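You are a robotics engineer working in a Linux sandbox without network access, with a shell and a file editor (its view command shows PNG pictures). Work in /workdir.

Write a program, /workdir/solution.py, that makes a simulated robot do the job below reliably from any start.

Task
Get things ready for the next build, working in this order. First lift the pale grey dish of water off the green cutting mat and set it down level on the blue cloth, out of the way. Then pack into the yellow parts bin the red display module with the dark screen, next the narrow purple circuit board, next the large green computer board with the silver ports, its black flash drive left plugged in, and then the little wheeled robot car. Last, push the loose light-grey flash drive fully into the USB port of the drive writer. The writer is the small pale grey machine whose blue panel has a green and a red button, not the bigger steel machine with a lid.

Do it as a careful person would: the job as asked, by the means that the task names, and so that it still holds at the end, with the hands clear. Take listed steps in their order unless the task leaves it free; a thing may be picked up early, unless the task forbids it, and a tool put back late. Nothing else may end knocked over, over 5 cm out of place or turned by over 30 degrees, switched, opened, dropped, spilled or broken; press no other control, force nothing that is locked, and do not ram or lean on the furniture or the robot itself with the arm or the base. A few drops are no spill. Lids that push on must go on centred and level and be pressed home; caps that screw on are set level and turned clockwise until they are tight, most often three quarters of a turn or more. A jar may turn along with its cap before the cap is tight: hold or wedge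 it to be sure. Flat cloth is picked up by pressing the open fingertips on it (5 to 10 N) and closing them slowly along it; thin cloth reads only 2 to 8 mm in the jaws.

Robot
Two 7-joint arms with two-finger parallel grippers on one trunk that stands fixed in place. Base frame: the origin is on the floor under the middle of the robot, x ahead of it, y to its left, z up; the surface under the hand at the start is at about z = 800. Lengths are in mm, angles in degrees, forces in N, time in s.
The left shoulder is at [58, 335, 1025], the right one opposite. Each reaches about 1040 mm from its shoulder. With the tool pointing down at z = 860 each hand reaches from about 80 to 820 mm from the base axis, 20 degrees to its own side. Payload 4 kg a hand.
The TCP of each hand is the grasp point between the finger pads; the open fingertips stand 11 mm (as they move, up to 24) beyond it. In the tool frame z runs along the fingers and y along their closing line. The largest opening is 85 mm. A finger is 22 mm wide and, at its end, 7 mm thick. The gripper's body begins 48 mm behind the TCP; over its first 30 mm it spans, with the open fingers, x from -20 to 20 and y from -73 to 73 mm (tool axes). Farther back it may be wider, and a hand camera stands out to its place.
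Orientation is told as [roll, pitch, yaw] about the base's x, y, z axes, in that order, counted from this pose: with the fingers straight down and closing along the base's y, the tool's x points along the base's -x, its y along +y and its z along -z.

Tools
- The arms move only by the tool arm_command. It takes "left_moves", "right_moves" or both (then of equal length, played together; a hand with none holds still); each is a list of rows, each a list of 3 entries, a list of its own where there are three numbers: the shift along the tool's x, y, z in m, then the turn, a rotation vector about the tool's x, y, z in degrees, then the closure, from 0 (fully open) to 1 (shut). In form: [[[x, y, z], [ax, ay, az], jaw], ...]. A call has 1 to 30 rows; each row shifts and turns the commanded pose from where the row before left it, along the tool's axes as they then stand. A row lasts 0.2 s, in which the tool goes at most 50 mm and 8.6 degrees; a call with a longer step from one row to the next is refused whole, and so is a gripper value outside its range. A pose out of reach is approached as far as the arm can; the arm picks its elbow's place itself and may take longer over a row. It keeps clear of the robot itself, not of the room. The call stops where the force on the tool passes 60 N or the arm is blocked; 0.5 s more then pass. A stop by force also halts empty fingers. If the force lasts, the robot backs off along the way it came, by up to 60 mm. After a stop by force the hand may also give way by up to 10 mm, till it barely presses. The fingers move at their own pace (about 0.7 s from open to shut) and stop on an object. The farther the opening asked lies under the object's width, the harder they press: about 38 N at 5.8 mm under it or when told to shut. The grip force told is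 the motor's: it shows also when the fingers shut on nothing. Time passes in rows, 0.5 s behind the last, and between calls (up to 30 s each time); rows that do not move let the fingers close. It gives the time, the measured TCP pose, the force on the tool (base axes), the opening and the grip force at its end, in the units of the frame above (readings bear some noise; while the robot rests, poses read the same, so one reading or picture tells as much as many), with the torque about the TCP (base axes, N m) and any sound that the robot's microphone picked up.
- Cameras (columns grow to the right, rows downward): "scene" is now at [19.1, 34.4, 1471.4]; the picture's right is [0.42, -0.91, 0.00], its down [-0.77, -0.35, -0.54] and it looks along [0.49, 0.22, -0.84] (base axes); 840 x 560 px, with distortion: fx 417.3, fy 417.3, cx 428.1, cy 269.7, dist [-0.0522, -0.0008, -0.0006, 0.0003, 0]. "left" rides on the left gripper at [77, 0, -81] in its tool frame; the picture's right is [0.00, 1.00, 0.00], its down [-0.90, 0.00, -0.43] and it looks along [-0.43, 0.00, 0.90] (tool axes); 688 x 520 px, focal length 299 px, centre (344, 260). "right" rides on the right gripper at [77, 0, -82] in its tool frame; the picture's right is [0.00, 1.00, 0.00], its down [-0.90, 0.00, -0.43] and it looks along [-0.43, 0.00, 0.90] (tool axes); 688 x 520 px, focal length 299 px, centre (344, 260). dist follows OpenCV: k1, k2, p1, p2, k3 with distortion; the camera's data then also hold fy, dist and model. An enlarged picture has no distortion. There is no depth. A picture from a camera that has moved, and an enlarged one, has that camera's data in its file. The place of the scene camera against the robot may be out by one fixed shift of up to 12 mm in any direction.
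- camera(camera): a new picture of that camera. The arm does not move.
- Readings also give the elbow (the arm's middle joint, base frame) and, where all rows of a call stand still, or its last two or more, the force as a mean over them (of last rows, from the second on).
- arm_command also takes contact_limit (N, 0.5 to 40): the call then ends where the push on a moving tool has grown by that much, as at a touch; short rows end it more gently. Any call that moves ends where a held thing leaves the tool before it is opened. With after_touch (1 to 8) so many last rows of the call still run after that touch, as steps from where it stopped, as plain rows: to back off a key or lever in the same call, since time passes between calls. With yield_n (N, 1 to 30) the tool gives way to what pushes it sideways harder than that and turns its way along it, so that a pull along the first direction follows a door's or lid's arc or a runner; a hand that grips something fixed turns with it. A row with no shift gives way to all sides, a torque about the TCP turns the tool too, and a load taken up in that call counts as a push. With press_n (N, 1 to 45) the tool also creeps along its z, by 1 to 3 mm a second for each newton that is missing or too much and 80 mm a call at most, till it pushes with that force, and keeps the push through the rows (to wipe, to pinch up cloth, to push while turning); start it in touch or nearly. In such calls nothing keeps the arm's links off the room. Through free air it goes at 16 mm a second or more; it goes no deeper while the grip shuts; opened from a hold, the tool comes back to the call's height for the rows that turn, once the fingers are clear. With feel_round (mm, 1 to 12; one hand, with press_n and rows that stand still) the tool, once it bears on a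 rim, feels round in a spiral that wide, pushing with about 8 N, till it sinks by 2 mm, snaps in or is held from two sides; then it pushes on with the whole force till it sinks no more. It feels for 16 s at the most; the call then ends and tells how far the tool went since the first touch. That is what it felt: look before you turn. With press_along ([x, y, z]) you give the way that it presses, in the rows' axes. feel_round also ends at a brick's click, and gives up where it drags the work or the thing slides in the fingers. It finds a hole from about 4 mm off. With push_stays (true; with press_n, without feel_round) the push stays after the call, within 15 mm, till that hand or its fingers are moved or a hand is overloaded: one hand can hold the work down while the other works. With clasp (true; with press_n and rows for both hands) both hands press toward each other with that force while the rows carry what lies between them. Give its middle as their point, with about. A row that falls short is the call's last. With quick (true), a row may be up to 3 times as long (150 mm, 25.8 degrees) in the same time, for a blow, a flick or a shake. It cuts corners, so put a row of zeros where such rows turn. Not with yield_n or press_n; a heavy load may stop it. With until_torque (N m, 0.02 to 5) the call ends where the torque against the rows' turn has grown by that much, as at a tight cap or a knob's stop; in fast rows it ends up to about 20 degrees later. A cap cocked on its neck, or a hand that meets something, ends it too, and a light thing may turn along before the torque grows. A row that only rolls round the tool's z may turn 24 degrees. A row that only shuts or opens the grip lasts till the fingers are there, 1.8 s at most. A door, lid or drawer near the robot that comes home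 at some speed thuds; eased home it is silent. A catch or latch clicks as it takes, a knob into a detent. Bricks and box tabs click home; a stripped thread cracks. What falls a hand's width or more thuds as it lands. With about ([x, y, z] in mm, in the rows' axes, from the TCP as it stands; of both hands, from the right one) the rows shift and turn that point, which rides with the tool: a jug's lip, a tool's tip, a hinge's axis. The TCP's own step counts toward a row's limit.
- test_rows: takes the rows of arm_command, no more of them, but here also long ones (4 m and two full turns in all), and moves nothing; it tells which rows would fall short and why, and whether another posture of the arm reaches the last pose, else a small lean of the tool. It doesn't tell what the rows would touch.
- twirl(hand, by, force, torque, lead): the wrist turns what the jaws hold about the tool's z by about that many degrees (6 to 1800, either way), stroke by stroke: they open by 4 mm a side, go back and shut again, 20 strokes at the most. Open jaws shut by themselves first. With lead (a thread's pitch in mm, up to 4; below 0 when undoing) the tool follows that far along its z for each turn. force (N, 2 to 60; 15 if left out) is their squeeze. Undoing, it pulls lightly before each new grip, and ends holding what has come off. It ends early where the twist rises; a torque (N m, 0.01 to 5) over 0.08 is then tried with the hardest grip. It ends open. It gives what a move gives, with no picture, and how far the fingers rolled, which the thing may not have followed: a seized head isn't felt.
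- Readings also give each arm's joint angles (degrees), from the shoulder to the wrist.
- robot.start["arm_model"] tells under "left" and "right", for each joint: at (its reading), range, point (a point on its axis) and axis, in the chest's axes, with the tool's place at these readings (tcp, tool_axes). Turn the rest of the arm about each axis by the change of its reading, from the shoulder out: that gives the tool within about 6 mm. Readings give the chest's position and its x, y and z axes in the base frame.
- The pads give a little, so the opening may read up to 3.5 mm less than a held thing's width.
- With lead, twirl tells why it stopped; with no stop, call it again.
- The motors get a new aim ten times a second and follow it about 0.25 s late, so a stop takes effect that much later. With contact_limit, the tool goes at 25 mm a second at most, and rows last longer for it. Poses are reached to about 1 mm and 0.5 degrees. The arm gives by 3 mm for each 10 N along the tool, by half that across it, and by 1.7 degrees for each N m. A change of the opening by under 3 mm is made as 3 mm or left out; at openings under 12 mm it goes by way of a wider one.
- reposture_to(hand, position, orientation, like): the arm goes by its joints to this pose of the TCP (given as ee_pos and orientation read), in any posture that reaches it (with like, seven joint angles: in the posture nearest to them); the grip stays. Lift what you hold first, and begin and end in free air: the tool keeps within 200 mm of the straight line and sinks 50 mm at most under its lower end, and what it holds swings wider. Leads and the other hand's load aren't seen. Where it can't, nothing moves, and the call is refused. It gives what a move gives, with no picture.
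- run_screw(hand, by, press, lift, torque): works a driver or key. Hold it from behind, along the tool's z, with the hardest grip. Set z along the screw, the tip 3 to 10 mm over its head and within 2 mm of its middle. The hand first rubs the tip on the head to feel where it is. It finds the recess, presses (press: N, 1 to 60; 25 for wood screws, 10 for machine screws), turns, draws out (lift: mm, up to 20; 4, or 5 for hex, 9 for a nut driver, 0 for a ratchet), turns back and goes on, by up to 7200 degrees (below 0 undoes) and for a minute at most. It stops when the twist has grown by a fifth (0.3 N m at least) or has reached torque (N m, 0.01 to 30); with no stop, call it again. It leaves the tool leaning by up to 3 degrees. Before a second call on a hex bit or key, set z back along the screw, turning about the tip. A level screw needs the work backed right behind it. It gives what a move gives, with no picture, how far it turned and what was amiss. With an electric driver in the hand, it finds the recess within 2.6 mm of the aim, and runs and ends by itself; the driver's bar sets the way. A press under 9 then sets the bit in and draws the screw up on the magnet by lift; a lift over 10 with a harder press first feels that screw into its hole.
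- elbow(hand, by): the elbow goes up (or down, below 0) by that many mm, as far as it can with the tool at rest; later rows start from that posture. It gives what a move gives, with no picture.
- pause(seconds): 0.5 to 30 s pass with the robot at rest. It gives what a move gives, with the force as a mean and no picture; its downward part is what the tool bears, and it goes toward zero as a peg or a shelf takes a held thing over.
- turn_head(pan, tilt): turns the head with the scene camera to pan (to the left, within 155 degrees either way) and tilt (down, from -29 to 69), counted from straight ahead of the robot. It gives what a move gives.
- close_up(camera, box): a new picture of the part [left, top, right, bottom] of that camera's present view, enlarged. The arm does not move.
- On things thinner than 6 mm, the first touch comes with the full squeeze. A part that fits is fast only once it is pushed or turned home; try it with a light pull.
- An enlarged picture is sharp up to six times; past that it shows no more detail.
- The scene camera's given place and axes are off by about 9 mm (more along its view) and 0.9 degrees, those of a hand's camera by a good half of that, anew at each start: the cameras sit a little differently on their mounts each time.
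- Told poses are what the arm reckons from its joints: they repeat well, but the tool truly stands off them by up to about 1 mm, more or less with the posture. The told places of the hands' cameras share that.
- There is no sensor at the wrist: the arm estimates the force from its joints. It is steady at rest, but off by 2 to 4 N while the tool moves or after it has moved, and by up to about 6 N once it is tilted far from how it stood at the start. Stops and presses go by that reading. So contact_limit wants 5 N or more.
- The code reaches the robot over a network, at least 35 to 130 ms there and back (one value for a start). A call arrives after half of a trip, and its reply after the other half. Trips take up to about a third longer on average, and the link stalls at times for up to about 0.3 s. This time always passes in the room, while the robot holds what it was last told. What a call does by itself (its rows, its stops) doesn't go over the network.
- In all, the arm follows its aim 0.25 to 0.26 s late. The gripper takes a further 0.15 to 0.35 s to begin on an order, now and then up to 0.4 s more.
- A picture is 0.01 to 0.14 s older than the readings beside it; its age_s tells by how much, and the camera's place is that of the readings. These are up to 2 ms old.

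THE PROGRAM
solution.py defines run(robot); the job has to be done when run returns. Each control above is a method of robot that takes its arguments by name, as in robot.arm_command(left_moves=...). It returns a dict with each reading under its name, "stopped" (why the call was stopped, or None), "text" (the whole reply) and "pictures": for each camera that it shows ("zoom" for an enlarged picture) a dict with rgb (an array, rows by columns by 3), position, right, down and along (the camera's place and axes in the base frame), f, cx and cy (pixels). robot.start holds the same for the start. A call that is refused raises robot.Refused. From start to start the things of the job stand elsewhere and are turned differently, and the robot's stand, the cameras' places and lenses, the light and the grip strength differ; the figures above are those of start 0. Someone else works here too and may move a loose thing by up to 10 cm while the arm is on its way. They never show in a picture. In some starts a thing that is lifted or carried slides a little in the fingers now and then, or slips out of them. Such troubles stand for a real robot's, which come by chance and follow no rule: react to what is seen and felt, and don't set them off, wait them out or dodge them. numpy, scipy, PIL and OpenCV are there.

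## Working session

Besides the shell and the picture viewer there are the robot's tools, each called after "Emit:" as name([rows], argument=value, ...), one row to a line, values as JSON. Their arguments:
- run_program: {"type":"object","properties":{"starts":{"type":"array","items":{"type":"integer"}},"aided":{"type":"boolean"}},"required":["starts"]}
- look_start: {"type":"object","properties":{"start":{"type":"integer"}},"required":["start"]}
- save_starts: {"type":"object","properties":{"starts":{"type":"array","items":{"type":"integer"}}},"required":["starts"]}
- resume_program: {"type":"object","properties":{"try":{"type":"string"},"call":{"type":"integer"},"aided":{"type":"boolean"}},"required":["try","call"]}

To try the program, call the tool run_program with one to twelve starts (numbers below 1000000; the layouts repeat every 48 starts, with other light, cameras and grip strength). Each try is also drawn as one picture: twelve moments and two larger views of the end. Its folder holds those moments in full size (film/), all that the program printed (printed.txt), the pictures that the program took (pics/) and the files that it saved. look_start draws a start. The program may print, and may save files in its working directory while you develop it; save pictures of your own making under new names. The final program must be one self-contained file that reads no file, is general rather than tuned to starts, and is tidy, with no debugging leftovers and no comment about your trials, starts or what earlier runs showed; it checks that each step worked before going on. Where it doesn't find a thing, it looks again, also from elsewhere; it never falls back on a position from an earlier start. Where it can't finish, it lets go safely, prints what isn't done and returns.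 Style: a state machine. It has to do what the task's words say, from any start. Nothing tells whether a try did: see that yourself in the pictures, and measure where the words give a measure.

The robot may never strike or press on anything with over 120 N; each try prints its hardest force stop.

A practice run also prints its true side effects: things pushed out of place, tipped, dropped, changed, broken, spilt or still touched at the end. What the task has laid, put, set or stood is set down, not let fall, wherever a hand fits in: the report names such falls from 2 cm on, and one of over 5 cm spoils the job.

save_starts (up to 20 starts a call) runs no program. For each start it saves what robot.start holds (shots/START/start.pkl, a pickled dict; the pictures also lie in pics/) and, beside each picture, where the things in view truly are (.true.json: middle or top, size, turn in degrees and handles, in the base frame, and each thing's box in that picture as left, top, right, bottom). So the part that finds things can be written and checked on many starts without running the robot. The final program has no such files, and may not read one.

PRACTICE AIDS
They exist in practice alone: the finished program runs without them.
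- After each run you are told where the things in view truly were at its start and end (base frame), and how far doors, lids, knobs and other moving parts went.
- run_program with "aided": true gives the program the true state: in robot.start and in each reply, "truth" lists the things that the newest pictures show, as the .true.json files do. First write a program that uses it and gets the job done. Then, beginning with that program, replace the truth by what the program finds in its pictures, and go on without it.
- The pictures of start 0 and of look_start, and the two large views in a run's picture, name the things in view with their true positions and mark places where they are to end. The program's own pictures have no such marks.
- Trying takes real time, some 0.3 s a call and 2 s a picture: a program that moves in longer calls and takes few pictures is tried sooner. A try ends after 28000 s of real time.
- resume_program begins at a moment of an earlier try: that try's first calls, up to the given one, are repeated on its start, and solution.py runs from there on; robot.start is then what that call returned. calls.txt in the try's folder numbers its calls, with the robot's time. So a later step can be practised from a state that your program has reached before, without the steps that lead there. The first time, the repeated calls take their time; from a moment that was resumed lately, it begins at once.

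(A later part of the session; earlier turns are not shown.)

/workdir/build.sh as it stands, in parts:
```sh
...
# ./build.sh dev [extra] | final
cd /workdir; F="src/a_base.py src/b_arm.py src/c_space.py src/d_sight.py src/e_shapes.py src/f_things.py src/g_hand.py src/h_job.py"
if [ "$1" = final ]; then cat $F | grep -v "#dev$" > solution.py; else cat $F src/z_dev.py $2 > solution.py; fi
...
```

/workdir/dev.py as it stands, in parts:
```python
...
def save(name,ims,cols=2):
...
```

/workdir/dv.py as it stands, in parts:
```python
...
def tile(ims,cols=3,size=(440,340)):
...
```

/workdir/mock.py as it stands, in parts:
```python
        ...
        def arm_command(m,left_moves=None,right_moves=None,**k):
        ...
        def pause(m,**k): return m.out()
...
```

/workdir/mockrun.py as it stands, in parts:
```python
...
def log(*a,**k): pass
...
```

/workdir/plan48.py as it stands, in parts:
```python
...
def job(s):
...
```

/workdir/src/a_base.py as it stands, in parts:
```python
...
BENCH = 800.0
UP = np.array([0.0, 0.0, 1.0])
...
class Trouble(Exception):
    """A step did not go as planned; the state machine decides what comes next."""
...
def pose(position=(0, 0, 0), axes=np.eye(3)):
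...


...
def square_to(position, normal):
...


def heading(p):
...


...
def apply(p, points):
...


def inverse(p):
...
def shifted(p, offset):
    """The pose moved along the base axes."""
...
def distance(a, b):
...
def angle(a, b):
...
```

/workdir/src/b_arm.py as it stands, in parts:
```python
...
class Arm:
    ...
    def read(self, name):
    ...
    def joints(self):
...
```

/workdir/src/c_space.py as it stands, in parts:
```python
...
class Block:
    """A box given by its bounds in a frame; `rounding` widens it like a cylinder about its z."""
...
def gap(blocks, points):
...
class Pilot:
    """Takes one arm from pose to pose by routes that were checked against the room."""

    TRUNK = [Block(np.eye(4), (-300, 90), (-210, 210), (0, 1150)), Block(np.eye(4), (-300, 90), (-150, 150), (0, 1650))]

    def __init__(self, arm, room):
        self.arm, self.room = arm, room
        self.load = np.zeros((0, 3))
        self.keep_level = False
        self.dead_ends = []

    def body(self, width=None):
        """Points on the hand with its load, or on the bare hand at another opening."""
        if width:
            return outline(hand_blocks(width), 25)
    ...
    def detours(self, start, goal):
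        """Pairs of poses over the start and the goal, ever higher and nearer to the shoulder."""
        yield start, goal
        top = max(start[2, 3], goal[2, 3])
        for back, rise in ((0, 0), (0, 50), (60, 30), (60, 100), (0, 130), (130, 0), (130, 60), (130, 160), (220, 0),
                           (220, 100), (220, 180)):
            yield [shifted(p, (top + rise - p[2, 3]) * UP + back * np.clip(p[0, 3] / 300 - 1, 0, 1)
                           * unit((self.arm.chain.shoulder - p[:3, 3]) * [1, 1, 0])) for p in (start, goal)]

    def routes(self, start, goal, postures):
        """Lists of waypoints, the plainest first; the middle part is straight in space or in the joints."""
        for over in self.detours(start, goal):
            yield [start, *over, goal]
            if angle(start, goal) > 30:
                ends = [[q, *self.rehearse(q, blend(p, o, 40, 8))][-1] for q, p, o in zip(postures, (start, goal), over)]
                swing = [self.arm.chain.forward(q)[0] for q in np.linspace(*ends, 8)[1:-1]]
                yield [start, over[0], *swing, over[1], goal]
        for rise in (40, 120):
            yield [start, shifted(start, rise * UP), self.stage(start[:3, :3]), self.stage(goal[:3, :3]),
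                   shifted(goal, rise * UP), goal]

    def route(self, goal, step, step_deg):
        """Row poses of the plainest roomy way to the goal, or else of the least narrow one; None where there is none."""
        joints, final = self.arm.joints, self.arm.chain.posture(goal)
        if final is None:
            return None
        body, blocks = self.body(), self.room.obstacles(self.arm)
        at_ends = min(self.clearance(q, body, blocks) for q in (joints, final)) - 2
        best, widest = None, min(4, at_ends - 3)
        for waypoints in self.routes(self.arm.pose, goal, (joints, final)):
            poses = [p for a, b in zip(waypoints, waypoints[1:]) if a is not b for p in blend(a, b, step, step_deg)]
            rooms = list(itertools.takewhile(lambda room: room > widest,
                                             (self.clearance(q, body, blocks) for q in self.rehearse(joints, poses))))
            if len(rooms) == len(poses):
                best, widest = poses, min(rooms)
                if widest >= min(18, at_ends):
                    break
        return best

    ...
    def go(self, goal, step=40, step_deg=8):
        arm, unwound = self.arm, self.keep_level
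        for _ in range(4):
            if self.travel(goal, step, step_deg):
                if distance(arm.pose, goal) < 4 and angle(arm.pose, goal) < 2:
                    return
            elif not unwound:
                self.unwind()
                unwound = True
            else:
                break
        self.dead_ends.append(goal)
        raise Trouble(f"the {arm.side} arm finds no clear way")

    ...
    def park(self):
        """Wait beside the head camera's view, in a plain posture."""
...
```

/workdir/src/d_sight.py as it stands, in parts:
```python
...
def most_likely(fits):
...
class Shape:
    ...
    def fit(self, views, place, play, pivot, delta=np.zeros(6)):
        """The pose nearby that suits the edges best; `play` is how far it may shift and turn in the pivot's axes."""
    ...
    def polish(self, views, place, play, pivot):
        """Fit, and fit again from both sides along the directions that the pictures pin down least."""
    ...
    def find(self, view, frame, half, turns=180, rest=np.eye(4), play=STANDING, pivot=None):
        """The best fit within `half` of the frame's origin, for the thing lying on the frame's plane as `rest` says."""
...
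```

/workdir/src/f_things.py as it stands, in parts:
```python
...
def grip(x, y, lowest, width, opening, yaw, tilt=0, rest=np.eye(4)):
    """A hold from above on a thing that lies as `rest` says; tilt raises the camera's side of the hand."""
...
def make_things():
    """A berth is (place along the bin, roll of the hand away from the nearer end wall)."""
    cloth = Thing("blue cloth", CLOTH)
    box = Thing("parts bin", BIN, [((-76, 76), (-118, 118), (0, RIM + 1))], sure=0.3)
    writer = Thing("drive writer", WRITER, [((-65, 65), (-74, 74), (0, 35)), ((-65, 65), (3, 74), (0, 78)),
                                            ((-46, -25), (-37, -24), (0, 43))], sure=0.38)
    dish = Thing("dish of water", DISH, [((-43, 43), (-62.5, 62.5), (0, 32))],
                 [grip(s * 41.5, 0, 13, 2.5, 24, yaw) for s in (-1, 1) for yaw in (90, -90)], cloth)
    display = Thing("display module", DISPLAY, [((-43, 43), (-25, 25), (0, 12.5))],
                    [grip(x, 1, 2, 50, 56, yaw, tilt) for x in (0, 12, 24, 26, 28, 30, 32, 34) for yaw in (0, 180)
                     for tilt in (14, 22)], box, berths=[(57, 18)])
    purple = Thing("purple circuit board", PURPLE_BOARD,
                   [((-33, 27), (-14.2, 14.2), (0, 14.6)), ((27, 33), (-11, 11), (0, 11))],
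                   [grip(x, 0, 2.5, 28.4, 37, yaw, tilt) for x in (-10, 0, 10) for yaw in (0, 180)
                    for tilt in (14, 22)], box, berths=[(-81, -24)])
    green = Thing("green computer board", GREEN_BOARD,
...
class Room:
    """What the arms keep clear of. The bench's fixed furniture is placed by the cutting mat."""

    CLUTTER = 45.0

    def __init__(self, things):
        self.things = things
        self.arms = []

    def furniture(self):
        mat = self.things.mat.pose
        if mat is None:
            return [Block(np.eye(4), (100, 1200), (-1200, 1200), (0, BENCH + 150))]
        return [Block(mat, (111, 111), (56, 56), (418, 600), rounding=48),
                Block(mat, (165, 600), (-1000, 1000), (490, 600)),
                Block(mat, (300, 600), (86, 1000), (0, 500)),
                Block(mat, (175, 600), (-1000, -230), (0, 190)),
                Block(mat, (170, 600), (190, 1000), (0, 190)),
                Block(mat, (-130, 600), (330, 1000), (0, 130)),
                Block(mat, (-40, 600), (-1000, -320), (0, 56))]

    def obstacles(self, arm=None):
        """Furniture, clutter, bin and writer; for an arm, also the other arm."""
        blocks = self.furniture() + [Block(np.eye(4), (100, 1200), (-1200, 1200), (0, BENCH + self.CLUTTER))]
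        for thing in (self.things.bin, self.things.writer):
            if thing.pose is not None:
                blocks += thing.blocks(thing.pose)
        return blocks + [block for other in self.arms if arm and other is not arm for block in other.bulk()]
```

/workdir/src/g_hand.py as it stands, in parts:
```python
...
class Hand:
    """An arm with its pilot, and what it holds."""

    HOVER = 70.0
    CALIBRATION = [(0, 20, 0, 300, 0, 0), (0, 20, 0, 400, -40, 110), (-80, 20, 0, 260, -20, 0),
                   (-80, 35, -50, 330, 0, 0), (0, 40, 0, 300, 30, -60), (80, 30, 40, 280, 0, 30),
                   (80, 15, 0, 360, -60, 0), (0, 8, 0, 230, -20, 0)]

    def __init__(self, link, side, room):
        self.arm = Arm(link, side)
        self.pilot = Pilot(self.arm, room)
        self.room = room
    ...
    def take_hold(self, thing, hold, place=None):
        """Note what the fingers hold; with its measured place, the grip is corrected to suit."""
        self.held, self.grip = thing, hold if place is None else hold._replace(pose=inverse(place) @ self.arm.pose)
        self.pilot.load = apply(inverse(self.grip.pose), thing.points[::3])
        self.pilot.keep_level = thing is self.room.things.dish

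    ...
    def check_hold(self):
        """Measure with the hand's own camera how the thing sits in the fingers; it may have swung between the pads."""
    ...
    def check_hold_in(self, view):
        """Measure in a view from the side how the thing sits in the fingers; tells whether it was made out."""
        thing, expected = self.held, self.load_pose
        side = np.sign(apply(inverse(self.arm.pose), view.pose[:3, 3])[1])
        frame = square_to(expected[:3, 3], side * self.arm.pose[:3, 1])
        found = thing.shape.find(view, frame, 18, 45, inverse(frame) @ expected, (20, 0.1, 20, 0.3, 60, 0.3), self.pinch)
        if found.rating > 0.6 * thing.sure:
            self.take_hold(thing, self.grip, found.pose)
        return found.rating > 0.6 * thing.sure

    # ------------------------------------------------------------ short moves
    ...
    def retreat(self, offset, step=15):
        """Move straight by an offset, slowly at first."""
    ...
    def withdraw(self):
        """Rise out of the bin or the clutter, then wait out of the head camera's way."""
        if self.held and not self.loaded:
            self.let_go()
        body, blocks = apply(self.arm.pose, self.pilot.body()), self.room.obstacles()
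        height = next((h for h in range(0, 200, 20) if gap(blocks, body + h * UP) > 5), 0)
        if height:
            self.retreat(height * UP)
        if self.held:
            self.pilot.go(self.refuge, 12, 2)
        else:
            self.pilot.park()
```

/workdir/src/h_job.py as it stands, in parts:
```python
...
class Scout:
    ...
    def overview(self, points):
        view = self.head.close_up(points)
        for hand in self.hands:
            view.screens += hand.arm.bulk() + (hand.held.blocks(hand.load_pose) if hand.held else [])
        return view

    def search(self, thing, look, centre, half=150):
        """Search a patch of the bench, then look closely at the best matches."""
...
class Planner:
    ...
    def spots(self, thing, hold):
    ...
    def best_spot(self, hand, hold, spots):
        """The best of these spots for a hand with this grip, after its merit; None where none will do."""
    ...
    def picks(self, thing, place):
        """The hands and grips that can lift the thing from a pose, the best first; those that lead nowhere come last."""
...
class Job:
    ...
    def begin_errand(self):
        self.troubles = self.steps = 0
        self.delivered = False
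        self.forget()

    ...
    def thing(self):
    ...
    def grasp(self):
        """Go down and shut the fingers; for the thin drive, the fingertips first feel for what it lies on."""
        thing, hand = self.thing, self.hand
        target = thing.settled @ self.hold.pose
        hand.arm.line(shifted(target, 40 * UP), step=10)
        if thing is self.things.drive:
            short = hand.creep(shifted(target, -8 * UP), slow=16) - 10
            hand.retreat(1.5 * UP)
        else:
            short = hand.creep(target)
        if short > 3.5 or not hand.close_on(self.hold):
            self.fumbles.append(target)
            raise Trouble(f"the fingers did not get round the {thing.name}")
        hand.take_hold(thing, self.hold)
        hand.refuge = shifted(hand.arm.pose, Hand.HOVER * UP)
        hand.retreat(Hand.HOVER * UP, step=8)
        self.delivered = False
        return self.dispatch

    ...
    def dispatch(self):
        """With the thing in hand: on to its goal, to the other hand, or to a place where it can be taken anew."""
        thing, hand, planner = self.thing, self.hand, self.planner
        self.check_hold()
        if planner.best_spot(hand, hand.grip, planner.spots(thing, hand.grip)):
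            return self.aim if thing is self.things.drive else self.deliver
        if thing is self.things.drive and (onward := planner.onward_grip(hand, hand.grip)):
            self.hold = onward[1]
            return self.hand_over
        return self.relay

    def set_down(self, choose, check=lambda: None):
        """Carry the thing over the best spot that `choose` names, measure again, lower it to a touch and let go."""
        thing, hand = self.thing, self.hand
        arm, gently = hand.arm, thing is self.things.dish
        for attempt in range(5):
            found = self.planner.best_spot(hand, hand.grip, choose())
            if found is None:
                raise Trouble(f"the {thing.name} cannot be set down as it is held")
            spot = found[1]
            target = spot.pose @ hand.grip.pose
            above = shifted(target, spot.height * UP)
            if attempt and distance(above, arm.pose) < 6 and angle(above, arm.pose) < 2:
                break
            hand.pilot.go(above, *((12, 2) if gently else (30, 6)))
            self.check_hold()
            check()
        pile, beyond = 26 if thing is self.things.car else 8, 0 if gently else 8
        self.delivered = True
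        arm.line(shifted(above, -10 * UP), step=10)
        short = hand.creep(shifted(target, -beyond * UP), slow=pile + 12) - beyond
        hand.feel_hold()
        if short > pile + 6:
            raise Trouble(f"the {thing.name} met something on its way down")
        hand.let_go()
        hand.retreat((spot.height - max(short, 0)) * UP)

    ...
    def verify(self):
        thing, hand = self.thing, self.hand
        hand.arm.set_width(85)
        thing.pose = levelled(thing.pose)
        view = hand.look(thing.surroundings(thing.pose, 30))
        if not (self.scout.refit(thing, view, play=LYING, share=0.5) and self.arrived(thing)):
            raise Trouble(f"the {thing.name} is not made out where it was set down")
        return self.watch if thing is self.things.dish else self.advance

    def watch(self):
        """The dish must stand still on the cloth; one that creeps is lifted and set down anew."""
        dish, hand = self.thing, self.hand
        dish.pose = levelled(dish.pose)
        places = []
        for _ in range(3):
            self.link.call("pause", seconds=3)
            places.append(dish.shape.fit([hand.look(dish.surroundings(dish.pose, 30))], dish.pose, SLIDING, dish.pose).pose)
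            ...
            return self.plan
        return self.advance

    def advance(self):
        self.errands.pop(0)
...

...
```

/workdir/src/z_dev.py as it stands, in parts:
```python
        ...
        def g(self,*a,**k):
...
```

View /workdir/view/f.png

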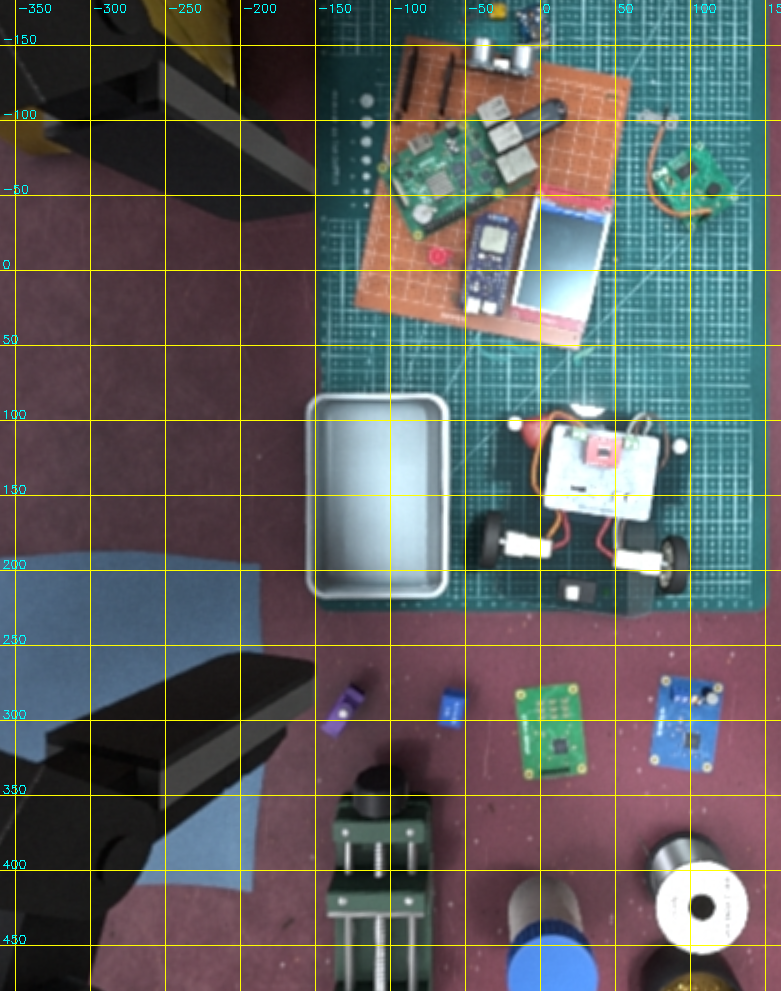

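```bash
cd /workdir; grep -H "watch " runs/01[78]_*/log.txt | grep -v == | sed 's/runs.//; s/.log.txt://' | cut -c1-140; R=1 ./lg 018_start4 '== deliver dish' 16; cat runs/018_start4/printed.txt | tail -5; ls runs/018_start4 | grep -v pkl
```

```text
017_start0   watch | 373.6 343.1 801.3 0.0 -0.7 173.7 | 373.1 342.9 801.3 0.0 -0.7 172.5 | 373.0 342.7 801.3 0.0 -0.7 173.3
017_start1   watch | 377.5 344.6 801.3 -0.0 -0.7 173.3 | 377.0 344.2 801.2 -0.0 -0.7 172.7 | 377.5 344.6 801.2 -0.0 -0.7 173.1
017_start18   watch | 378.2 345.1 803.7 0.8 -0.4 -174.0 | 378.2 345.6 803.7 0.8 -0.4 -172.8 | 378.5 346.0 803.6 0.8 -0.4 -172.7
017_start18   watch | 378.9 346.8 801.8 0.4 0.5 -169.5 | 378.9 346.8 801.8 0.4 0.5 -169.5 | 378.9 346.8 801.8 0.4 0.5 -169.5
017_start35   watch | 378.2 345.8 803.3 4.7 1.5 174.1 | 377.8 345.7 803.4 4.7 1.5 173.8 | 377.4 345.6 803.4 4.6 1.5 173.1
017_start4   watch | 327.2 343.7 803.0 0.3 -1.4 178.9 | 327.2 343.7 803.0 0.3 -1.4 179.0 | 327.2 343.7 803.0 0.3 -1.4 178.9
017_start6   watch | 325.9 298.1 801.5 -0.1 -0.8 179.5 | 325.9 297.7 801.5 -0.1 -0.8 179.5 | 325.8 297.3 801.5 -0.1 -0.8 179.5
018_start35   watch | 380.05 344.09 801.79 -50.88 | 379.87 344.31 801.80 -52.18 | 379.79 344.49 801.79 -51.73
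018_start35   watch | 376.45 346.16 804.09 -101.89 | 377.14 346.05 804.09 -100.96 | 377.75 346.29 804.12 -99.82
018_start35   watch | 378.13 341.88 801.85 -98.65 | 378.12 341.89 801.85 -98.61 | 378.13 341.88 801.85 -98.64
018_start4   watch | 328.70 342.04 805.21 -7.64 | 328.64 343.09 805.12 -6.88 | 328.61 343.28 805.13 -7.73
018_start4   watch | 327.92 345.80 802.24 -8.18 | 327.35 345.79 802.32 -8.76 | 327.33 345.90 802.30 -7.73
018_start4   watch | 326.69 345.63 802.20 7.43 | 326.12 344.48 802.20 7.42 | 325.98 345.33 802.23 7.46
018_start4   watch | 325.66 343.21 802.16 14.04 | 325.31 342.91 802.25 13.37 | 325.33 343.32 802.21 14.43
018_start50   watch | 326.79 346.03 801.68 91.04 | 326.82 346.03 801.68 91.02 | 326.79 346.03 801.69 91.05
018_start51   watch | 275.56 396.04 801.95 179.61 | 275.56 396.03 801.95 179.60 | 275.56 396.03 801.95 179.60
018_start55   watch | 328.03 298.47 801.99 -96.36 | 328.03 298.46 801.99 -96.38 | 328.04 298.46 801.99 -96.37
== deliver dish of water call 70
71 t153 l 23 P 368 344 910 O 1 -0 90 F 0 -1 -1 w 2 
 find#27 DISH r 0.56 326 344 874 0 -0 0 | rel 0 -0 0 -0 -0 0.1
 fresh 0 0 shown 17285 covered 12617
74 t155 l 4 P 368 344 898 O 2 -0 90 F -0 -0 0 w 2 
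75 t161 l 24 CL P 368 345 839 O 2 -0 90 F 0 1 2 w 2 
76 t163 l 4 P 369 345 838 O 2 -0 90 F 0 0 2 w 24 
77 t165 l 9 P 368 345 907 O 2 -0 90 F -0 -0 0 w 24 
== verify dish of water call 77
78 t168 l 4 P 368 345 907 O 2 -0 90 F -0 -0 0 w 85 
 find#28 DISH r 0.55 328 342 805 0 -0 -5 | rel 1 -3 0 0 -0 -5.4
== watch dish of water call 79
80 t172 pau r 0 P 270 -540 1090 O 0 0 -179 F -0 -0 -0 w 85 
82 t176 pau r 0 P 270 -539 1090 O 0 0 -179 F -0 -0 -0 w 85 
84 t180 pau r 0 P 270 -539 1090 O 0 0 -179 F -0 -0 -0 w 85 
 watch | 328.70 342.04 805.21 -7.64 | 328.64 343.09 805.12 -6.88 | 328.61 343.28 805.13 -7.73
hand_over: the other hand got no hold of the flash drive
hand_over: the other hand got no hold of the flash drive
hand_over: the other hand got no hold of the flash drive
hand_over: the right arm was stopped on its way: stopped in row 19 (right hand): the held thing left the tool; the commanded pose is now the measured one
not done: the flash drive is not at the drive writer
calls.txt
film
film.png
log.txt
pics
printed.txt
solution.py
```

```bash
cd /workdir; ls runs/017_start0/film; for r in 017_start0 017_start1 017_start35 017_start6 016_start0 016_start1 018_start4; do tail -1 runs/$r/calls.txt | cut -c1-60; done; python - <<'E'
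from dv import *
ims=[]
for r in '017_start0 017_start1 017_start35 017_start6 016_start0 016_start1'.split():
    f=sorted(glob.glob(f'runs/{r}/film/*.png'))[-1]; im=cv2.imread(f)[...,::-1].copy(); print(f,im.shape); ims.append(im)
save('f',[tile(ims,3,(440,300))],1)
E
```

```text
00_0s.png
01_31s.png
02_57s.png
03_91s.png
04_114s.png
05_170s.png
06_215s.png
07_304s.png
08_377s.png
09_529s.png
10_629s.png
11_703s.png
301 703.4 s reposture_to
221 533.4 s arm_command
1044 1977.7 s arm_command
149 319.7 s arm_command
185 410.3 s arm_command
502 1129.3 s arm_command
437 1272.9 s arm_command
runs/017_start0/film/11_703s.png (400, 640, 3)
runs/017_start1/film/11_533s.png (400, 640, 3)
runs/017_start35/film/11_1978s.png (400, 640, 3)
runs/017_start6/film/11_320s.png (400, 640, 3)
runs/016_start0/film/11_412s.png (400, 640, 3)
runs/016_start1/film/11_1129s.png (400, 640, 3)
```

View /workdir/view/f.png

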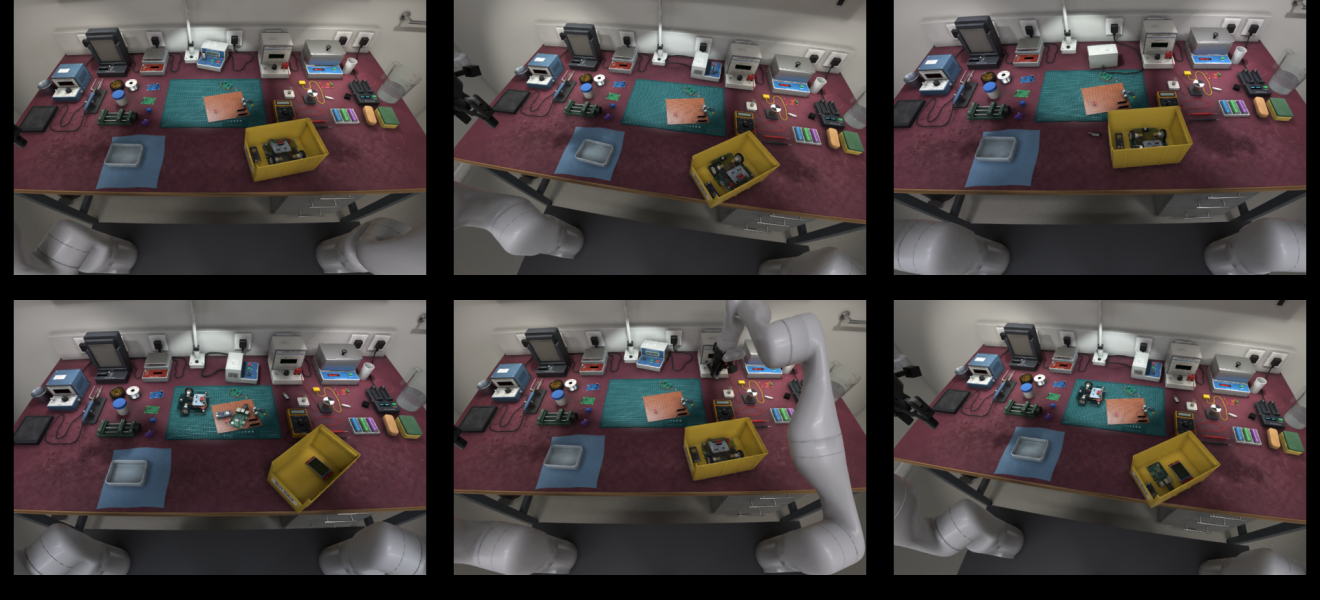

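```bash
cd /workdir; cp -r src src_018; python - <<'E'
def sub(f,a,b,n=1):
    s=open(f).read(); assert s.count(a)>=1,(f,a); assert n!=1 or s.count(a)==1,(f,a,s.count(a)); open(f,'w').write(s.replace(a,b))
f='src/f_things.py'
sub(f,'''    CLUTTER = 45.0

''','')
sub(f,'''    def obstacles(self, arm=None):
        """Furniture, clutter, bin and writer; for an arm, also the other arm."""
        blocks = self.furniture() + [Block(np.eye(4), (100, 1200), (-1200, 1200), (0, BENCH + self.CLUTTER))]
''','''    def clutter(self, closely):
        """What lies about: one slab over the whole bench or, taken closely, over the cluttered parts of it."""
        slab = Block(np.eye(4), (100, 1200), (-1200, 1200), (0, BENCH + (3 if closely else 45)))
        if not closely:
            return [slab]
        mat, car = self.things.mat.pose, self.things.car
        return [slab, Block(mat, (-150, 600), (265, 1000), (0, 28)), Block(mat, (-125, 600), (-150, 55), (0, 28)),
                Block(mat, (-170, 600), (-1000, -150), (0, 45)), *car.blocks(car.pose)]

    def obstacles(self, arm=None, closely=False):
        """Furniture, clutter, bin and writer; for an arm, also the other arm."""
        blocks = self.furniture() + self.clutter(closely)
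''')
sub(f,'grip(s * 41.5, 0, 13, 2.5, 24, yaw)','grip(s * 41.5, 0, 9, 2.5, 24, yaw)')
f='src/c_space.py'
sub(f,'self.keep_level = False','self.spillable = False')
sub(f,'arm, unwound = self.arm, self.keep_level','arm, unwound = self.arm, self.spillable')
sub(f,'''        """Pairs of poses over the start and the goal, ever higher and nearer to the shoulder."""
        yield start, goal
        top = max(start[2, 3], goal[2, 3])
        for back, rise in ((0, 0), (0, 50), (60, 30), (60, 100), (0, 130), (130, 0), (130, 60), (130, 160), (220, 0),
                           (220, 100), (220, 180)):
''','''        """Pairs of poses over the start and the goal, ever higher and nearer to the shoulder; with water, the low ones first."""
        yield start, goal
        top = max(start[2, 3], goal[2, 3])
        for back, rise in sorted(self.DETOURS, key=lambda detour: detour[1] * self.spillable):
''')
sub(f,'''(0, 1650))]

''','''(0, 1650))]
    DETOURS = [(0, 0), (0, 50), (60, 30), (60, 100), (0, 130), (130, 0), (130, 60), (130, 160), (220, 0), (220, 100), (220, 180)]

''')
sub(f,'body, blocks = self.body(), self.room.obstacles(self.arm)','body, blocks = self.body(), self.room.obstacles(self.arm, self.spillable)')
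f='src/g_hand.py'
sub(f,'self.pilot.keep_level','self.pilot.spillable',0)
sub(f,'HOVER = 70.0','HOVER, LOW = 70.0, 28.0')
sub(f,'self.pilot.body()), self.room.obstacles()','self.pilot.body()), self.room.obstacles(closely=self.pilot.spillable)')
sub(f,'''        thing, expected = self.held, self.load_pose
        side = np.sign(apply(inverse(self.arm.pose), view.pose[:3, 3])[1])
        frame = square_to(expected[:3, 3], side * self.arm.pose[:3, 1])
        found = thing.shape.find(view, frame, 18, 45, inverse(frame) @ expected, (20, 0.1, 20, 0.3, 60, 0.3), self.pinch)
        if found.rating > 0.6 * thing.sure:
            self.take_hold(thing, self.grip, found.pose)
        return found.rating > 0.6 * thing.sure
''','''        thing, expected, play = self.held, self.load_pose, (20, 0.1, 20, 0.3, 60, 0.3)
        fits = [thing.shape.polish([view], expected, play, self.pinch)]
        if fits[0].rating < 0.8 * thing.sure:
            side = np.sign(apply(inverse(self.arm.pose), view.pose[:3, 3])[1])
            frame = square_to(expected[:3, 3], side * self.arm.pose[:3, 1])
            fits.append(thing.shape.find(view, frame, 22, 60, inverse(frame) @ expected, play, self.pinch))
        between_pads = apply(self.pinch, [(x, 0, z) for x in range(-9, 10, 3) for z in range(-30, 4, 3)])
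        fits = [fit for fit in fits if fit.rating > 0.6 * thing.sure and gap(thing.blocks(fit.pose), between_pads) < 0]
        if fits:
            self.take_hold(thing, self.grip, most_likely(fits).pose)
        return bool(fits)
''')
f='src/h_job.py'
sub(f,'hand.retreat(1.5 * UP)','hand.retreat(UP)')
sub(f,'''        hand.refuge = shifted(hand.arm.pose, Hand.HOVER * UP)
        hand.retreat(Hand.HOVER * UP, step=8)
        self.delivered = False
''','''        lift = (Hand.LOW if hand.pilot.spillable else Hand.HOVER) * UP
        hand.refuge = shifted(hand.arm.pose, lift)
        hand.retreat(lift, step=8)
        self.delivered, self.troubles_at_grasp = False, self.troubles
''')
sub(f,'''        self.troubles = self.steps = 0
''','''        self.troubles = self.troubles_at_grasp = self.steps = 0
''')
sub(f,'''        self.check_hold()
        if planner.best_spot(hand, hand.grip, planner.spots(thing, hand.grip)):
''','''        if self.troubles >= self.troubles_at_grasp + 3:
            return self.relay
        self.check_hold()
        if planner.best_spot(hand, hand.grip, planner.spots(thing, hand.grip)):
''')
sub(f,'''        arm, gently = hand.arm, thing is self.things.dish''','''        arm, gently = hand.arm, hand.pilot.spillable''')
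sub(f,'''above = shifted(target, spot.height * UP)''','''above = shifted(target, (Hand.LOW if gently else spot.height) * UP)''')
s=open(f).read()
a=s.index('    def watch(self):'); b=s.index('    def advance(self):')
s=s[:a]+s[b:]
s=s.replace('return self.watch if thing is self.things.dish else self.advance','return self.advance')
open(f,'w').write(s)
sub(f,'''        for hand in self.hands:
            hand.pilot.park()
        print("all done")
''','''        """Take the hands away; the dish, set down long ago, must still stand on its cloth."""
        dish, cloth = self.things.dish, self.things.cloth
        for hand in self.hands:
            hand.pilot.park()
        if all(self.scout.search(thing, self.scout.overview, thing.pose[:3, 3]) for thing in (cloth, dish)):
            if distance(dish.pose, cloth.pose) > 75:
                self.errands.append(dish)
                raise Trouble("the dish of water is no longer well on the cloth")
        print("all done")
''')
E
cat build.sh; cat mr; cat mockrun.py | head -80
```

```text
#!/bin/bash
# ./build.sh dev [extra] | final
cd /workdir; F="src/a_base.py src/b_arm.py src/c_space.py src/d_sight.py src/e_shapes.py src/f_things.py src/g_hand.py src/h_job.py"
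if [ "$1" = final ]; then cat $F | grep -v "#dev$" > solution.py; else cat $F src/z_dev.py $2 > solution.py; fi
python -m py_compile solution.py && wc -l solution.py
#!/bin/bash
(timeout 570 python mockrun.py $(seq 0 2 47) 2>&1 | grep -v "all done" > /tmp/m0.txt & timeout 570 python mockrun.py $(seq 1 2 47) 2>&1 | grep -v "all done" > /tmp/m1.txt; wait)
cat /tmp/m0.txt /tmp/m1.txt | sort -n | sed 's/unwind/U/g; s/:flash//g; s/rows [0-9]* rep [0-9]* //; s/relay 0 //; s/v[ha] d[^|]*|*//g; s/  */ /g' | cut -c1-150 | paste -sd';' | fold -w 4000
"""whole job on the kinematic stand-in, with sight replaced by the truth"""
exec(open('/workdir/plan48.py').read().split("if __name__")[0])
def log(*a,**k): pass
_d6=d6
def play(s,verbose=False,move=None,skip=0):
    j=Job(mock.make(globals(),s)); T=truths(f'start{s}'); th=j.things; off=T['disp'][:2,3]-[686,43]; R=j.link.robot
    if 'bin' not in T: T['bin']=upright(*(BINS.get(s,(290,-280,30))[:2]),800,BINS.get(s,(0,0,30))[2])
    W={getattr(th,a).name:T[b] for a,b in dict(dish='dish',display='disp',purple='mcu',green='sbc',car='car',bin='bin',writer='writer',drive='drive').items()}
    W[th.mat.name]=upright(*(off+[674,50]),800,0); W[th.cloth.name]=upright(*(off+[374,350]),800,0)
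    if move: move(W)
    S=j.scout; notes=[]
    def req(t,hint=None):
        if t.pose is None: t.pose=W[t.name]
        return True
    S.locate=req; S.refit=S.pinpoint=S.search=lambda *a,**k:True; S.check_goal=lambda g:None
    S.free_places=lambda t:[upright(*apply(th.mat.pose,(-120,y,0))[:2],800,0) for y in (0,70)]
    def survey():
        for h in j.hands: h.pilot.park()
        req(th.mat); req(th.bin); fr=apply(th.mat.pose,(-74,0,5))
        if not skip:
          for h in j.hands: h.tour(fr); h.pilot.park()
        del j.errands[:skip]
        return j.take_stock
    j.survey=survey
    for h in j.hands:
        h.check_hold=lambda:None; h.check_hold_in=lambda v:True
        def close_on(hold,h=h): h.arm.set_width(hold.width); return True
        h.close_on=close_on
        def creep(target,slow=12,limit=6,h=h):
            if j.hand is h and h.held and h.held not in (th.drive,th.dish) or (h.held is None and j.thing is th.drive and not j.planner.other(h).held): target=shifted(target,8*UP)
            h.arm.line(target,step=5,step_deg=1); j.link.sounds.append('snap')
            if distance(h.arm.pose,target)>4: notes.append(f'short {distance(h.arm.pose,target):.0f} {j.thing.name}')
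            return distance(h.arm.pose,target)
        h.creep=creep
        def unwind(f=h.pilot.unwind,h=h): notes.append('unwind %s %s'%(h.arm.side[0],j.state)); f()
        h.pilot.unwind=unwind
        def lal(holder,*a,f=h.look_at_load,h=h):
            v=f(holder,*a)
            if v is None: notes.append('NOVANTAGE '+j.state)
            else:
                p=holder.load_pose; e=v.pose[:3,3]; sg=unit(e-p[:3,3]); P=apply(p,holder.held.points)
                vis=lambda P:1-np.any([b.crossed(e,P) for b in v.screens],axis=0).mean()
                notes.append('v%s d%.0f y%.2f n%.2f s%.2f'%(j.state[0],distance(v.pose,p),abs(sg@holder.arm.pose[:3,1]),abs(sg@p[:3,2]),vis(P))+(' p%.2f'%vis(a[0]) if a else ''))
            return v
        h.look_at_load=lal
    Shape.fit=lambda self,views,place,*a,**k:Fit(place,.5,0,0)
    Shape.find=lambda self,view,frame,half,turns=0,rest=np.eye(4),*a,**k:Fit(frame@rest,0.5,0,0)
    state=j.survey; t=time.time(); seq=[]
    while state:
        j.state=state.__name__+':'+(j.thing.name[:5] if j.errands else ''); seq.append(state.__name__)
        if verbose: print(j.state,*[h.arm.joints.round() for h in j.hands])
        try: state=state()
        except Trouble as e: notes.append(f'!!{j.state} {e}'); break
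        if len(seq)>80: notes.append('LOOP'); break
    print(s,'rows',R.rows,'rep',R.rep,'ho',seq.count('hand_over'),'relay',seq.count('relay'),'%.0fs'%(time.time()-t),' | '.join(notes),flush=True)
    return j
if __name__=='__main__':
    import os
    for s in map(int,sys.argv[1:]) if sys.argv[1:] else range(48): play(s,skip=int(os.environ.get('SKIP',0)))
```

```bash
cd /workdir; ./build.sh dev; head -12 plan48.py; sed -n 1,200p mock.py | grep -n "def \|class " ; python - <<'E'
s=open('mockrun.py').read()
if 'ONLY' not in s:
    s=s.replace("        del j.errands[:skip]\n","        del j.errands[:skip]\n        if os.environ.get('ONLY'): del j.errands[1:]\n")
    s=s.replace("        h.pilot.unwind=unwind\n","""        h.pilot.unwind=unwind
        def route(goal,*a,f=h.pilot.route,h=h):
            w=f(goal,*a)
            if w and h.pilot.spillable and len(w)>3:
                P=np.array([apply(p@inverse(h.grip.pose),th.dish.points) for p in w]); B=j.room.clutter(True)
                notes.append('dish %s n%d top %.0f gaps %.0f %.0f yaw %.0f'%(h.arm.side[0],len(w),P[:,:,2].min(1).max(),gap(B[1:4],P),gap(B[4:],P),angle(h.arm.pose,goal)))
            return w
        h.pilot.route=route
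""")
    s=s.replace("        if not skip:\n","        if not skip and not os.environ.get('ONLY'):\n").replace("def log(","import os\ndef log(")
    open('mockrun.py','w').write(s)
E
ONLY=1 ./mr
```

```text
1962 solution.py
exec(open('/workdir/dv.py').read())
for f in ['g_hand','h_job']: exec(open(f'/workdir/src/{f}.py').read())
import mock
BINS={19:(317,-208,102)}
def job(s):
    j=Job(mock.make(globals(),s)); T=truths(f'start{s}'); th=j.things; off=T['disp'][:2,3]-[686,43]
    if 'bin' not in T: T['bin']=upright(*(BINS.get(s,(290,-280,30))[:2]),800,BINS.get(s,(0,0,30))[2])
    for h in j.hands: h.pilot.park()
    for a,b in dict(dish='dish',display='disp',purple='mcu',green='sbc',car='car',bin='bin',writer='writer',drive='drive').items(): getattr(th,a).pose=T[b]
    th.mat.pose=upright(*(off+[674,50]),800,0); th.cloth.pose=upright(*(off+[374,350]),800,0)
    return j
def gd(g):
3:def make(ns,s):
9:    class R:
10:        class Refused(Exception): pass
12:        def __init__(m):
15:        def out(m,pics={}):
21:        def arm_command(m,left_moves=None,right_moves=None,**k):
29:        def reposture_to(m,hand,position,orientation,like): m.q[hand]=np.array(like); m.rep+=1; return m.out()
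30:        def camera(m,camera): return m.out({camera:st['pictures'][camera]})
31:        def close_up(m,camera,box): return m.out({'zoom':st['pictures'][camera]})
32:        def turn_head(m,**k): return m.out()
33:        def pause(m,**k): return m.out()
34:        def test_rows(m,**k): return m.out()
0 ho 0 2s dish l n31 top 832 gaps 31 46 yaw 0;1 ho 0 3s dish l n31 top 832 gaps 31 46 yaw 0;2 ho 0 2s dish l n28 top 832 gaps 31 45 yaw 0;3 ho 0 2s dish l n24 top 832 gaps 27 28 yaw 0;4 ho 0 2s dish l n28 top 832 gaps 31 55 yaw 0;5 ho 0 2s dish r n28 top 862 gaps 25 24 yaw 0;6 ho 0 3s dish l n27 top 832 gaps 23 45 yaw 0;7 ho 0 2s dish l n26 top 862 gaps 21 35 yaw 0;8 ho 0 2s dish l n31 top 832 gaps 31 58 yaw 0;9 ho 0 2s dish l n28 top 832 gaps 30 46 yaw 0;10 ho 0 3s dish l n27 top 832 gaps 23 45 yaw 0;11 ho 0 3s dish l n31 top 832 gaps 31 46 yaw 0;12 ho 0 2s dish l n27 top 862 gaps 29 31 yaw 0;13 ho 0 3s dish l n26 top 832 gaps 30 45 yaw 0;14 ho 0 3s dish l n27 top 832 gaps 23 44 yaw 0;15 ho 0 3s dish l n31 top 832 gaps 26 46 yaw 0;16 ho 0 2s dish l n27 top 832 gaps 28 36 yaw 0;17 ho 0 2s dish l n24 top 832 gaps 19 45 yaw 0;18 ho 0 2s dish l n31 top 832 gaps 31 35 yaw 0;19 ho 0 2s dish l n28 top 832 gaps 30 46 yaw 0;20 ho 0 2s dish l n28 top 832 gaps 31 33 yaw 0;21 ho 0 2s dish l n28 top 832 gaps 30 46 yaw 0;22 ho 0 2s dish l n28 top 832 gaps 31 45 yaw 0;23 ho 0 3s dish r n28 top 862 gaps 25 39 yaw 0;24 ho 0 2s dish l n24 top 832 gaps 19 45 yaw 0;25 ho 0 2s dish l n26 top 832 gaps 20 48 yaw 0;26 ho 0 2s dish l n24 top 832 gaps 20 46 yaw 0;27 ho 0 2s dish l n24 top 832 gaps 19 45 yaw 0;28 ho 0 2s dish l n28 top 832 gaps 31 45 yaw 0;29 ho 0 2s dish l n31 top 832 gaps 31 50 yaw 0;30 ho 0 3s dish l n31 top 832 gaps 31 46 yaw 0;31 ho 0 3s dish r n27 top 832 gaps 4 26 yaw 0;32 ho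 0 3s dish l n31 top 832 gaps 26 46 yaw 0;33 ho 0 2s dish l n28 top 832 gaps 31 45 yaw 0;34 ho 0 3s dish l n26 top 862 gaps 22 55 yaw 0;35 ho 0 2s dish l n31 top 832 gaps 31 46 yaw 0;36 ho 0 3s dish l n27 top 832 gaps 22 40 yaw 0;37 ho 0 2s dish l n26 top 832 gaps 15 57 yaw 0;38 ho 0 2s dish l n28 top 832 gaps 31 45 yaw 0;39 ho 0 3s dish l n27 top 832 gaps 22 45 yaw 0;40 ho 0 3s dish r n28 top 862 gaps 25 39 yaw 0;41 ho 0 2s dish l n28 top 832 gaps 31 45 yaw 0;42 ho 0 2s dish l n26 top 832 gaps 30 65 yaw 0;43 ho 0 2s dish l n24 top 832 gaps 19 45 yaw 0;44 ho 0 3s dish l n31 top 832 gaps 26 46 yaw 0;45 ho 0 2s dish l n24 top 832 gaps 27 46 yaw 0;46 ho 0 2s dish l n24 top 832 gaps 27 30 yaw 0;47 ho 0 2s dish l n31 top 832 gaps 13 26 yaw 0
```

```bash
cd /workdir; python - <<'E'
def sub(f,a,b,n=1):
    s=open(f).read(); assert s.count(a)>=1,(f,a); assert n!=1 or s.count(a)==1,(f,a,s.count(a)); open(f,'w').write(s.replace(a,b))
f='src/c_space.py'
sub(f,'''        for over in self.detours(start, goal):
            yield [start, *over, goal]
''','''        if self.spillable and distance(start, goal) > 60:
            for share in (0.6, 1.0):
                yield [start, shifted(start, share * (goal[:3, 3] - start[:3, 3]) * [1, 0, 0]), goal]
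        for over in self.detours(start, goal):
            yield [start, *over, goal]
''')
sub(f,'''the middle part is straight in space or in the joints."""''','''the middle part is straight in space or in the joints, and
        water goes round the clutter rather than over it."""''')
E
ONLY=1 ./mr | sed 's/ ho 0 [0-9]*s dish//g; s/ yaw 0//g; s/ top 832//g'; python - <<'E'
import sys; sys.argv=['x']
exec(open('/workdir/plan48.py').read().split("if __name__")[0])
for s in (5,23,31):
    j=job(s); d=j.things.dish
    print(s,[(round(m,1),h.arm.side[0],(d.pose@g.pose)[:2,3].round(),round(heading(d.pose@g.pose))) for m,h,g in j.planner.picks(d,d.pose)], j.things.bin.pose[:2,3])
E
```

```text
0 l n25 gaps 28 46;1 l n25 gaps 28 46;2 l n25 gaps 28 46;3 l n25 gaps 28 28;4 l n25 gaps 28 56;5 r n25 gaps 28 31;6 l n25 gaps 28 46;7 l n24 gaps 23 37;8 l n25 gaps 28 58;9 l n25 gaps 28 46;10 l n25 gaps 28 46;11 l n25 gaps 28 46;12 l n24 gaps 29 31;13 l n25 gaps 28 46;14 l n25 gaps 28 45;15 l n25 gaps 28 46;16 l n24 gaps 31 37;17 l n25 gaps 28 45;18 l n25 gaps 28 35;19 l n25 gaps 28 46;20 l n25 gaps 28 34;21 l n25 gaps 28 46;22 l n25 gaps 28 46;23 r n25 gaps 28 46;24 l n25 gaps 28 45;25 l n26 gaps 18 48;26 l n25 gaps 28 45;27 l n25 gaps 28 45;28 l n25 gaps 28 46;29 l n25 gaps 28 51;30 l n25 gaps 28 46;31 r n25 gaps 30 30;32 l n25 gaps 28 46;33 l n25 gaps 28 46;34 l n23 gaps 24 56;35 l n25 gaps 28 46;36 l n25 gaps 28 41;37 l n23 gaps 30 58;38 l n25 gaps 28 46;39 l n25 gaps 28 46;40 r n25 gaps 28 46;41 l n25 gaps 28 46;42 l n25 gaps 28 66;43 l n25 gaps 28 45;44 l n25 gaps 28 46;45 l n25 gaps 28 46;46 l n25 gaps 28 30;47 l n30 gaps 10 26
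5 [(17.0, 'r', array([428., 145.]), 90), (16.7, 'r', array([428., 145.]), -90), (np.float64(16.5), 'r', array([512., 145.]), 90), (np.float64(16.2), 'r', array([512., 145.]), -90), (np.float64(16.2), 'l', array([512., 145.]), -90), (np.float64(16.2), 'l', array([512., 145.]), 90), (np.float64(15.2), 'l', array([428., 145.]), -90), (np.float64(15.2), 'l', array([428., 145.]), 90)] [ 290. -199.]
23 [(np.float64(17.0), 'r', array([428., 145.]), 90), (16.7, 'r', array([428., 145.]), -90), (np.float64(16.7), 'r', array([512., 145.]), 90), (np.float64(16.4), 'r', array([512., 145.]), -90), (np.float64(16.3), 'l', array([512., 145.]), -90), (np.float64(16.3), 'l', array([512., 145.]), 90), (np.float64(15.2), 'l', array([428., 145.]), -90), (np.float64(15.2), 'l', array([428., 145.]), 90)] [ 276. -211.]
31 [(17.0, 'r', array([434., 153.]), -75), (17.0, 'r', array([434., 153.]), 105), (np.float64(16.3), 'l', array([514., 175.]), -75), (np.float64(16.3), 'l', array([514., 175.]), 105), (np.float64(15.4), 'l', array([434., 153.]), -75), (np.float64(15.4), 'l', array([434., 153.]), 105), (np.float64(15.3), 'r', array([514., 175.]), 105), (np.float64(15.0), 'r', array([514., 175.]), -75)] [ 257. -194.]
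```

```bash
cd /workdir; R=1 ./lg 018_start51 '== grasp dish' 6; sed -n 60,100p runs/018_start51/calls.txt | cut -c1-40 | paste -sd' ' | cut -c1-1200; cat > solution.py <<'E'
def run(robot):
    print(robot.start['left_ee_pos'], robot.start['left_gripper_width'])
    robot.arm_command(left_moves=[[[0,0,-0.004],[0,0,0],1.0]]*7+[[[0,0,0],[0,0,0],1.0]]*4)
    r=robot.arm_command(left_moves=[[[0,0,0],[0,0,0],0.85]]*8)
    print(r['text'][-300:])
    robot.pause(seconds=3)
E
```

```text
== grasp dish of water call 66
67 t138 l 5 P 512 244 881 O 0 0 -90 F 0 -0 1 w 24 
68 t142 l 16 CL P 511 244 841 O 0 0 -90 F -0 0 1 w 24 
69 t144 l 4 P 511 244 841 O 0 0 -90 F -1 -0 1 w 3 
70 t147 l 13 P 511 244 911 O -0 0 -90 F 0 1 -2 w 2 
== dispatch dish of water call 70
60 120.9 s close_up 61 123.2 s close_up 62 125.6 s close_up 63 129.0 s close_up 64 132.2 s arm_command 65 135.7 s arm_command 66 135.8 s close_up 67 138.4 s arm_command 68 142.2 s arm_command 69 144.2 s arm_command 70 147.3 s arm_command 71 147.4 s close_up 72 153.4 s arm_command 73 153.5 s close_up 74 154.3 s close_up 75 155.7 s arm_command 76 161.0 s arm_command 77 162.8 s arm_command 78 165.2 s arm_command 79 167.3 s arm_command 80 167.4 s close_up 81 171.6 s pause 82 171.7 s close_up 83 175.3 s pause 84 175.4 s close_up 85 179.0 s pause 86 179.1 s close_up 87 182.7 s arm_command 88 188.0 s arm_command 89 188.1 s close_up 90 191.6 s arm_command 91 195.4 s arm_command 92 197.2 s arm_command 93 200.4 s arm_command 94 200.4 s close_up 95 205.1 s arm_command 96 205.2 s close_up 97 205.8 s close_up 98 206.0 s close_up 99 207.5 s arm_command 100 214.1 s arm_command
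```

Emit:
resume_program(try="018_start51", call=69)

```text
start 51: the program ran to its end; ended at 153 s after 3 calls; force stops 0; side effects: water dish was let fall 2 cm into its place; picture: runs/019_start51/film.png
truly, at the start (base frame, mm): water dish middle [470.0, 245.0, 819.0], turned 0.0 degrees; screen cloth middle [277.0, 398.0, 801.0], its own corners [[161.0, 507.0, 801.0], [167.0, 289.0, 802.0], [387.0, 294.0, 801.0], [381.0, 511.0, 801.0]], 100% lying open; display module middle [586.0, 93.0, 809.0], turned -78.0 degrees; board bin top [266.0, -82.0, 804.0], turned -31.0 degrees; microcontroller board middle [539.0, 98.0, 814.0], turned -79.0 degrees; single-board computer middle [518.0, 36.0, 816.0], turned 62.0 degrees; robot car middle [594.0, 264.0, 818.0], turned -87.0 degrees; flash drive writer middle [820.0, -23.0, 839.0], turned -166.0 degrees; multimeter dial middle [477.0, -200.0, 839.0], turned to 0.0 degrees (shut 0.0, open 120.0); servo motor middle [445.0, 385.0, 813.0], turned -55.0 degrees; left robot wheel middle [535.0, 288.0, 822.0], turned to -0.0 degrees (shut 0.0, open 360.0); ultrasonic distance sensor middle [548.0, -31.0, 818.0], turned -79.0 degrees; relay middle [515.0, 385.0, 809.0], turned -80.0 degrees; small lithium cell middle [535.0, -72.0, 805.0], turned -86.0 degrees; vice screw middle [470.0, 451.0, 822.0], turned to 0.0 degrees (shut 0.0, open 1800.0); probe lead middle [422.0, -195.0, 815.0]
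truly, at the end (base frame, mm): water dish middle [471.0, 246.0, 819.0], turned -1.0 degrees; screen cloth middle [277.0, 398.0, 801.0], its own corners [[161.0, 507.0, 801.0], [167.0, 289.0, 802.0], [387.0, 294.0, 801.0], [381.0, 511.0, 801.0]], 100% lying open; display module middle [586.0, 93.0, 809.0], turned -78.0 degrees; board bin top [266.0, -82.0, 804.0], turned -31.0 degrees; microcontroller board middle [539.0, 98.0, 814.0], turned -79.0 degrees; single-board computer middle [518.0, 36.0, 816.0], turned 62.0 degrees; robot car middle [594.0, 264.0, 818.0], turned -87.0 degrees; flash drive writer middle [820.0, -23.0, 839.0], turned -166.0 degrees; left robot wheel middle [535.0, 288.0, 822.0], turned to -0.0 degrees (shut 0.0, open 360.0); motor driver module middle [599.0, 227.0, 832.0], turned -87.0 degrees; robot power switch middle [587.0, 315.0, 828.0], slid to 0.0 (shut 0.0, open 8.0); relay middle [515.0, 385.0, 809.0], turned -80.0 degrees; right robot wheel middle [650.0, 295.0, 822.0], turned to -0.0 degrees (shut 0.0, open 360.0); touch sensor middle [507.0, 92.0, 808.0], turned -79.0 degrees; servo motor middle [445.0, 385.0, 813.0], turned -55.0 degrees; cutting mat middle [574.0, 100.0, 801.0], turned -90.0 degrees
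truly, parts that move: multimeter dial turns from 0 (shut) to 120 (open) degrees: 0 at the start, 0 to 0 on the way, 0 at the end; left robot wheel turns from 0 (shut) to 360 (open) degrees: -0 at the start, -0 to -0 on the way, -0 at the end; vice screw turns from 0 (shut) to 1800 (open) degrees: 0 at the start, 0 to 0 on the way, 0 at the end; vice jaw slides from 0 (shut) to 30 (open) mm: 0 at the start, 0 to 0 on the way, 0 at the end; task lamp arm turns from 0 (shut) to 50 (open) degrees: 0 at the start, 0 to 0 on the way, 0 at the end; robot power switch slides from 0 (shut) to 8 (open) mm: 0 at the start, 0 to 0 on the way, 0 at the end; right robot wheel turns from 0 (shut) to 360 (open) degrees: -0 at the start, -0 to -0 on the way, -0 at the end
[511.5, 244.6, 841.4] 3.2
rce: 0.0
right_joint angles: [-18.5, -2.6, 25.6, 101.0, 1.1, 81.4, 44.0]
right_elbow: [41.9, -330.1, 1444.9]
left joints allow a turn about the tool's z of: [330.0, -130.0]
chest position: [0.2, 0.1, 1024.7]
chest axes: [[1.0, 0.0, 0.0], [0.0, 1.0, 0.0], [0.0, 0.0, 1.0]]
head pan, tilt: [-0.1, 55.1]
```

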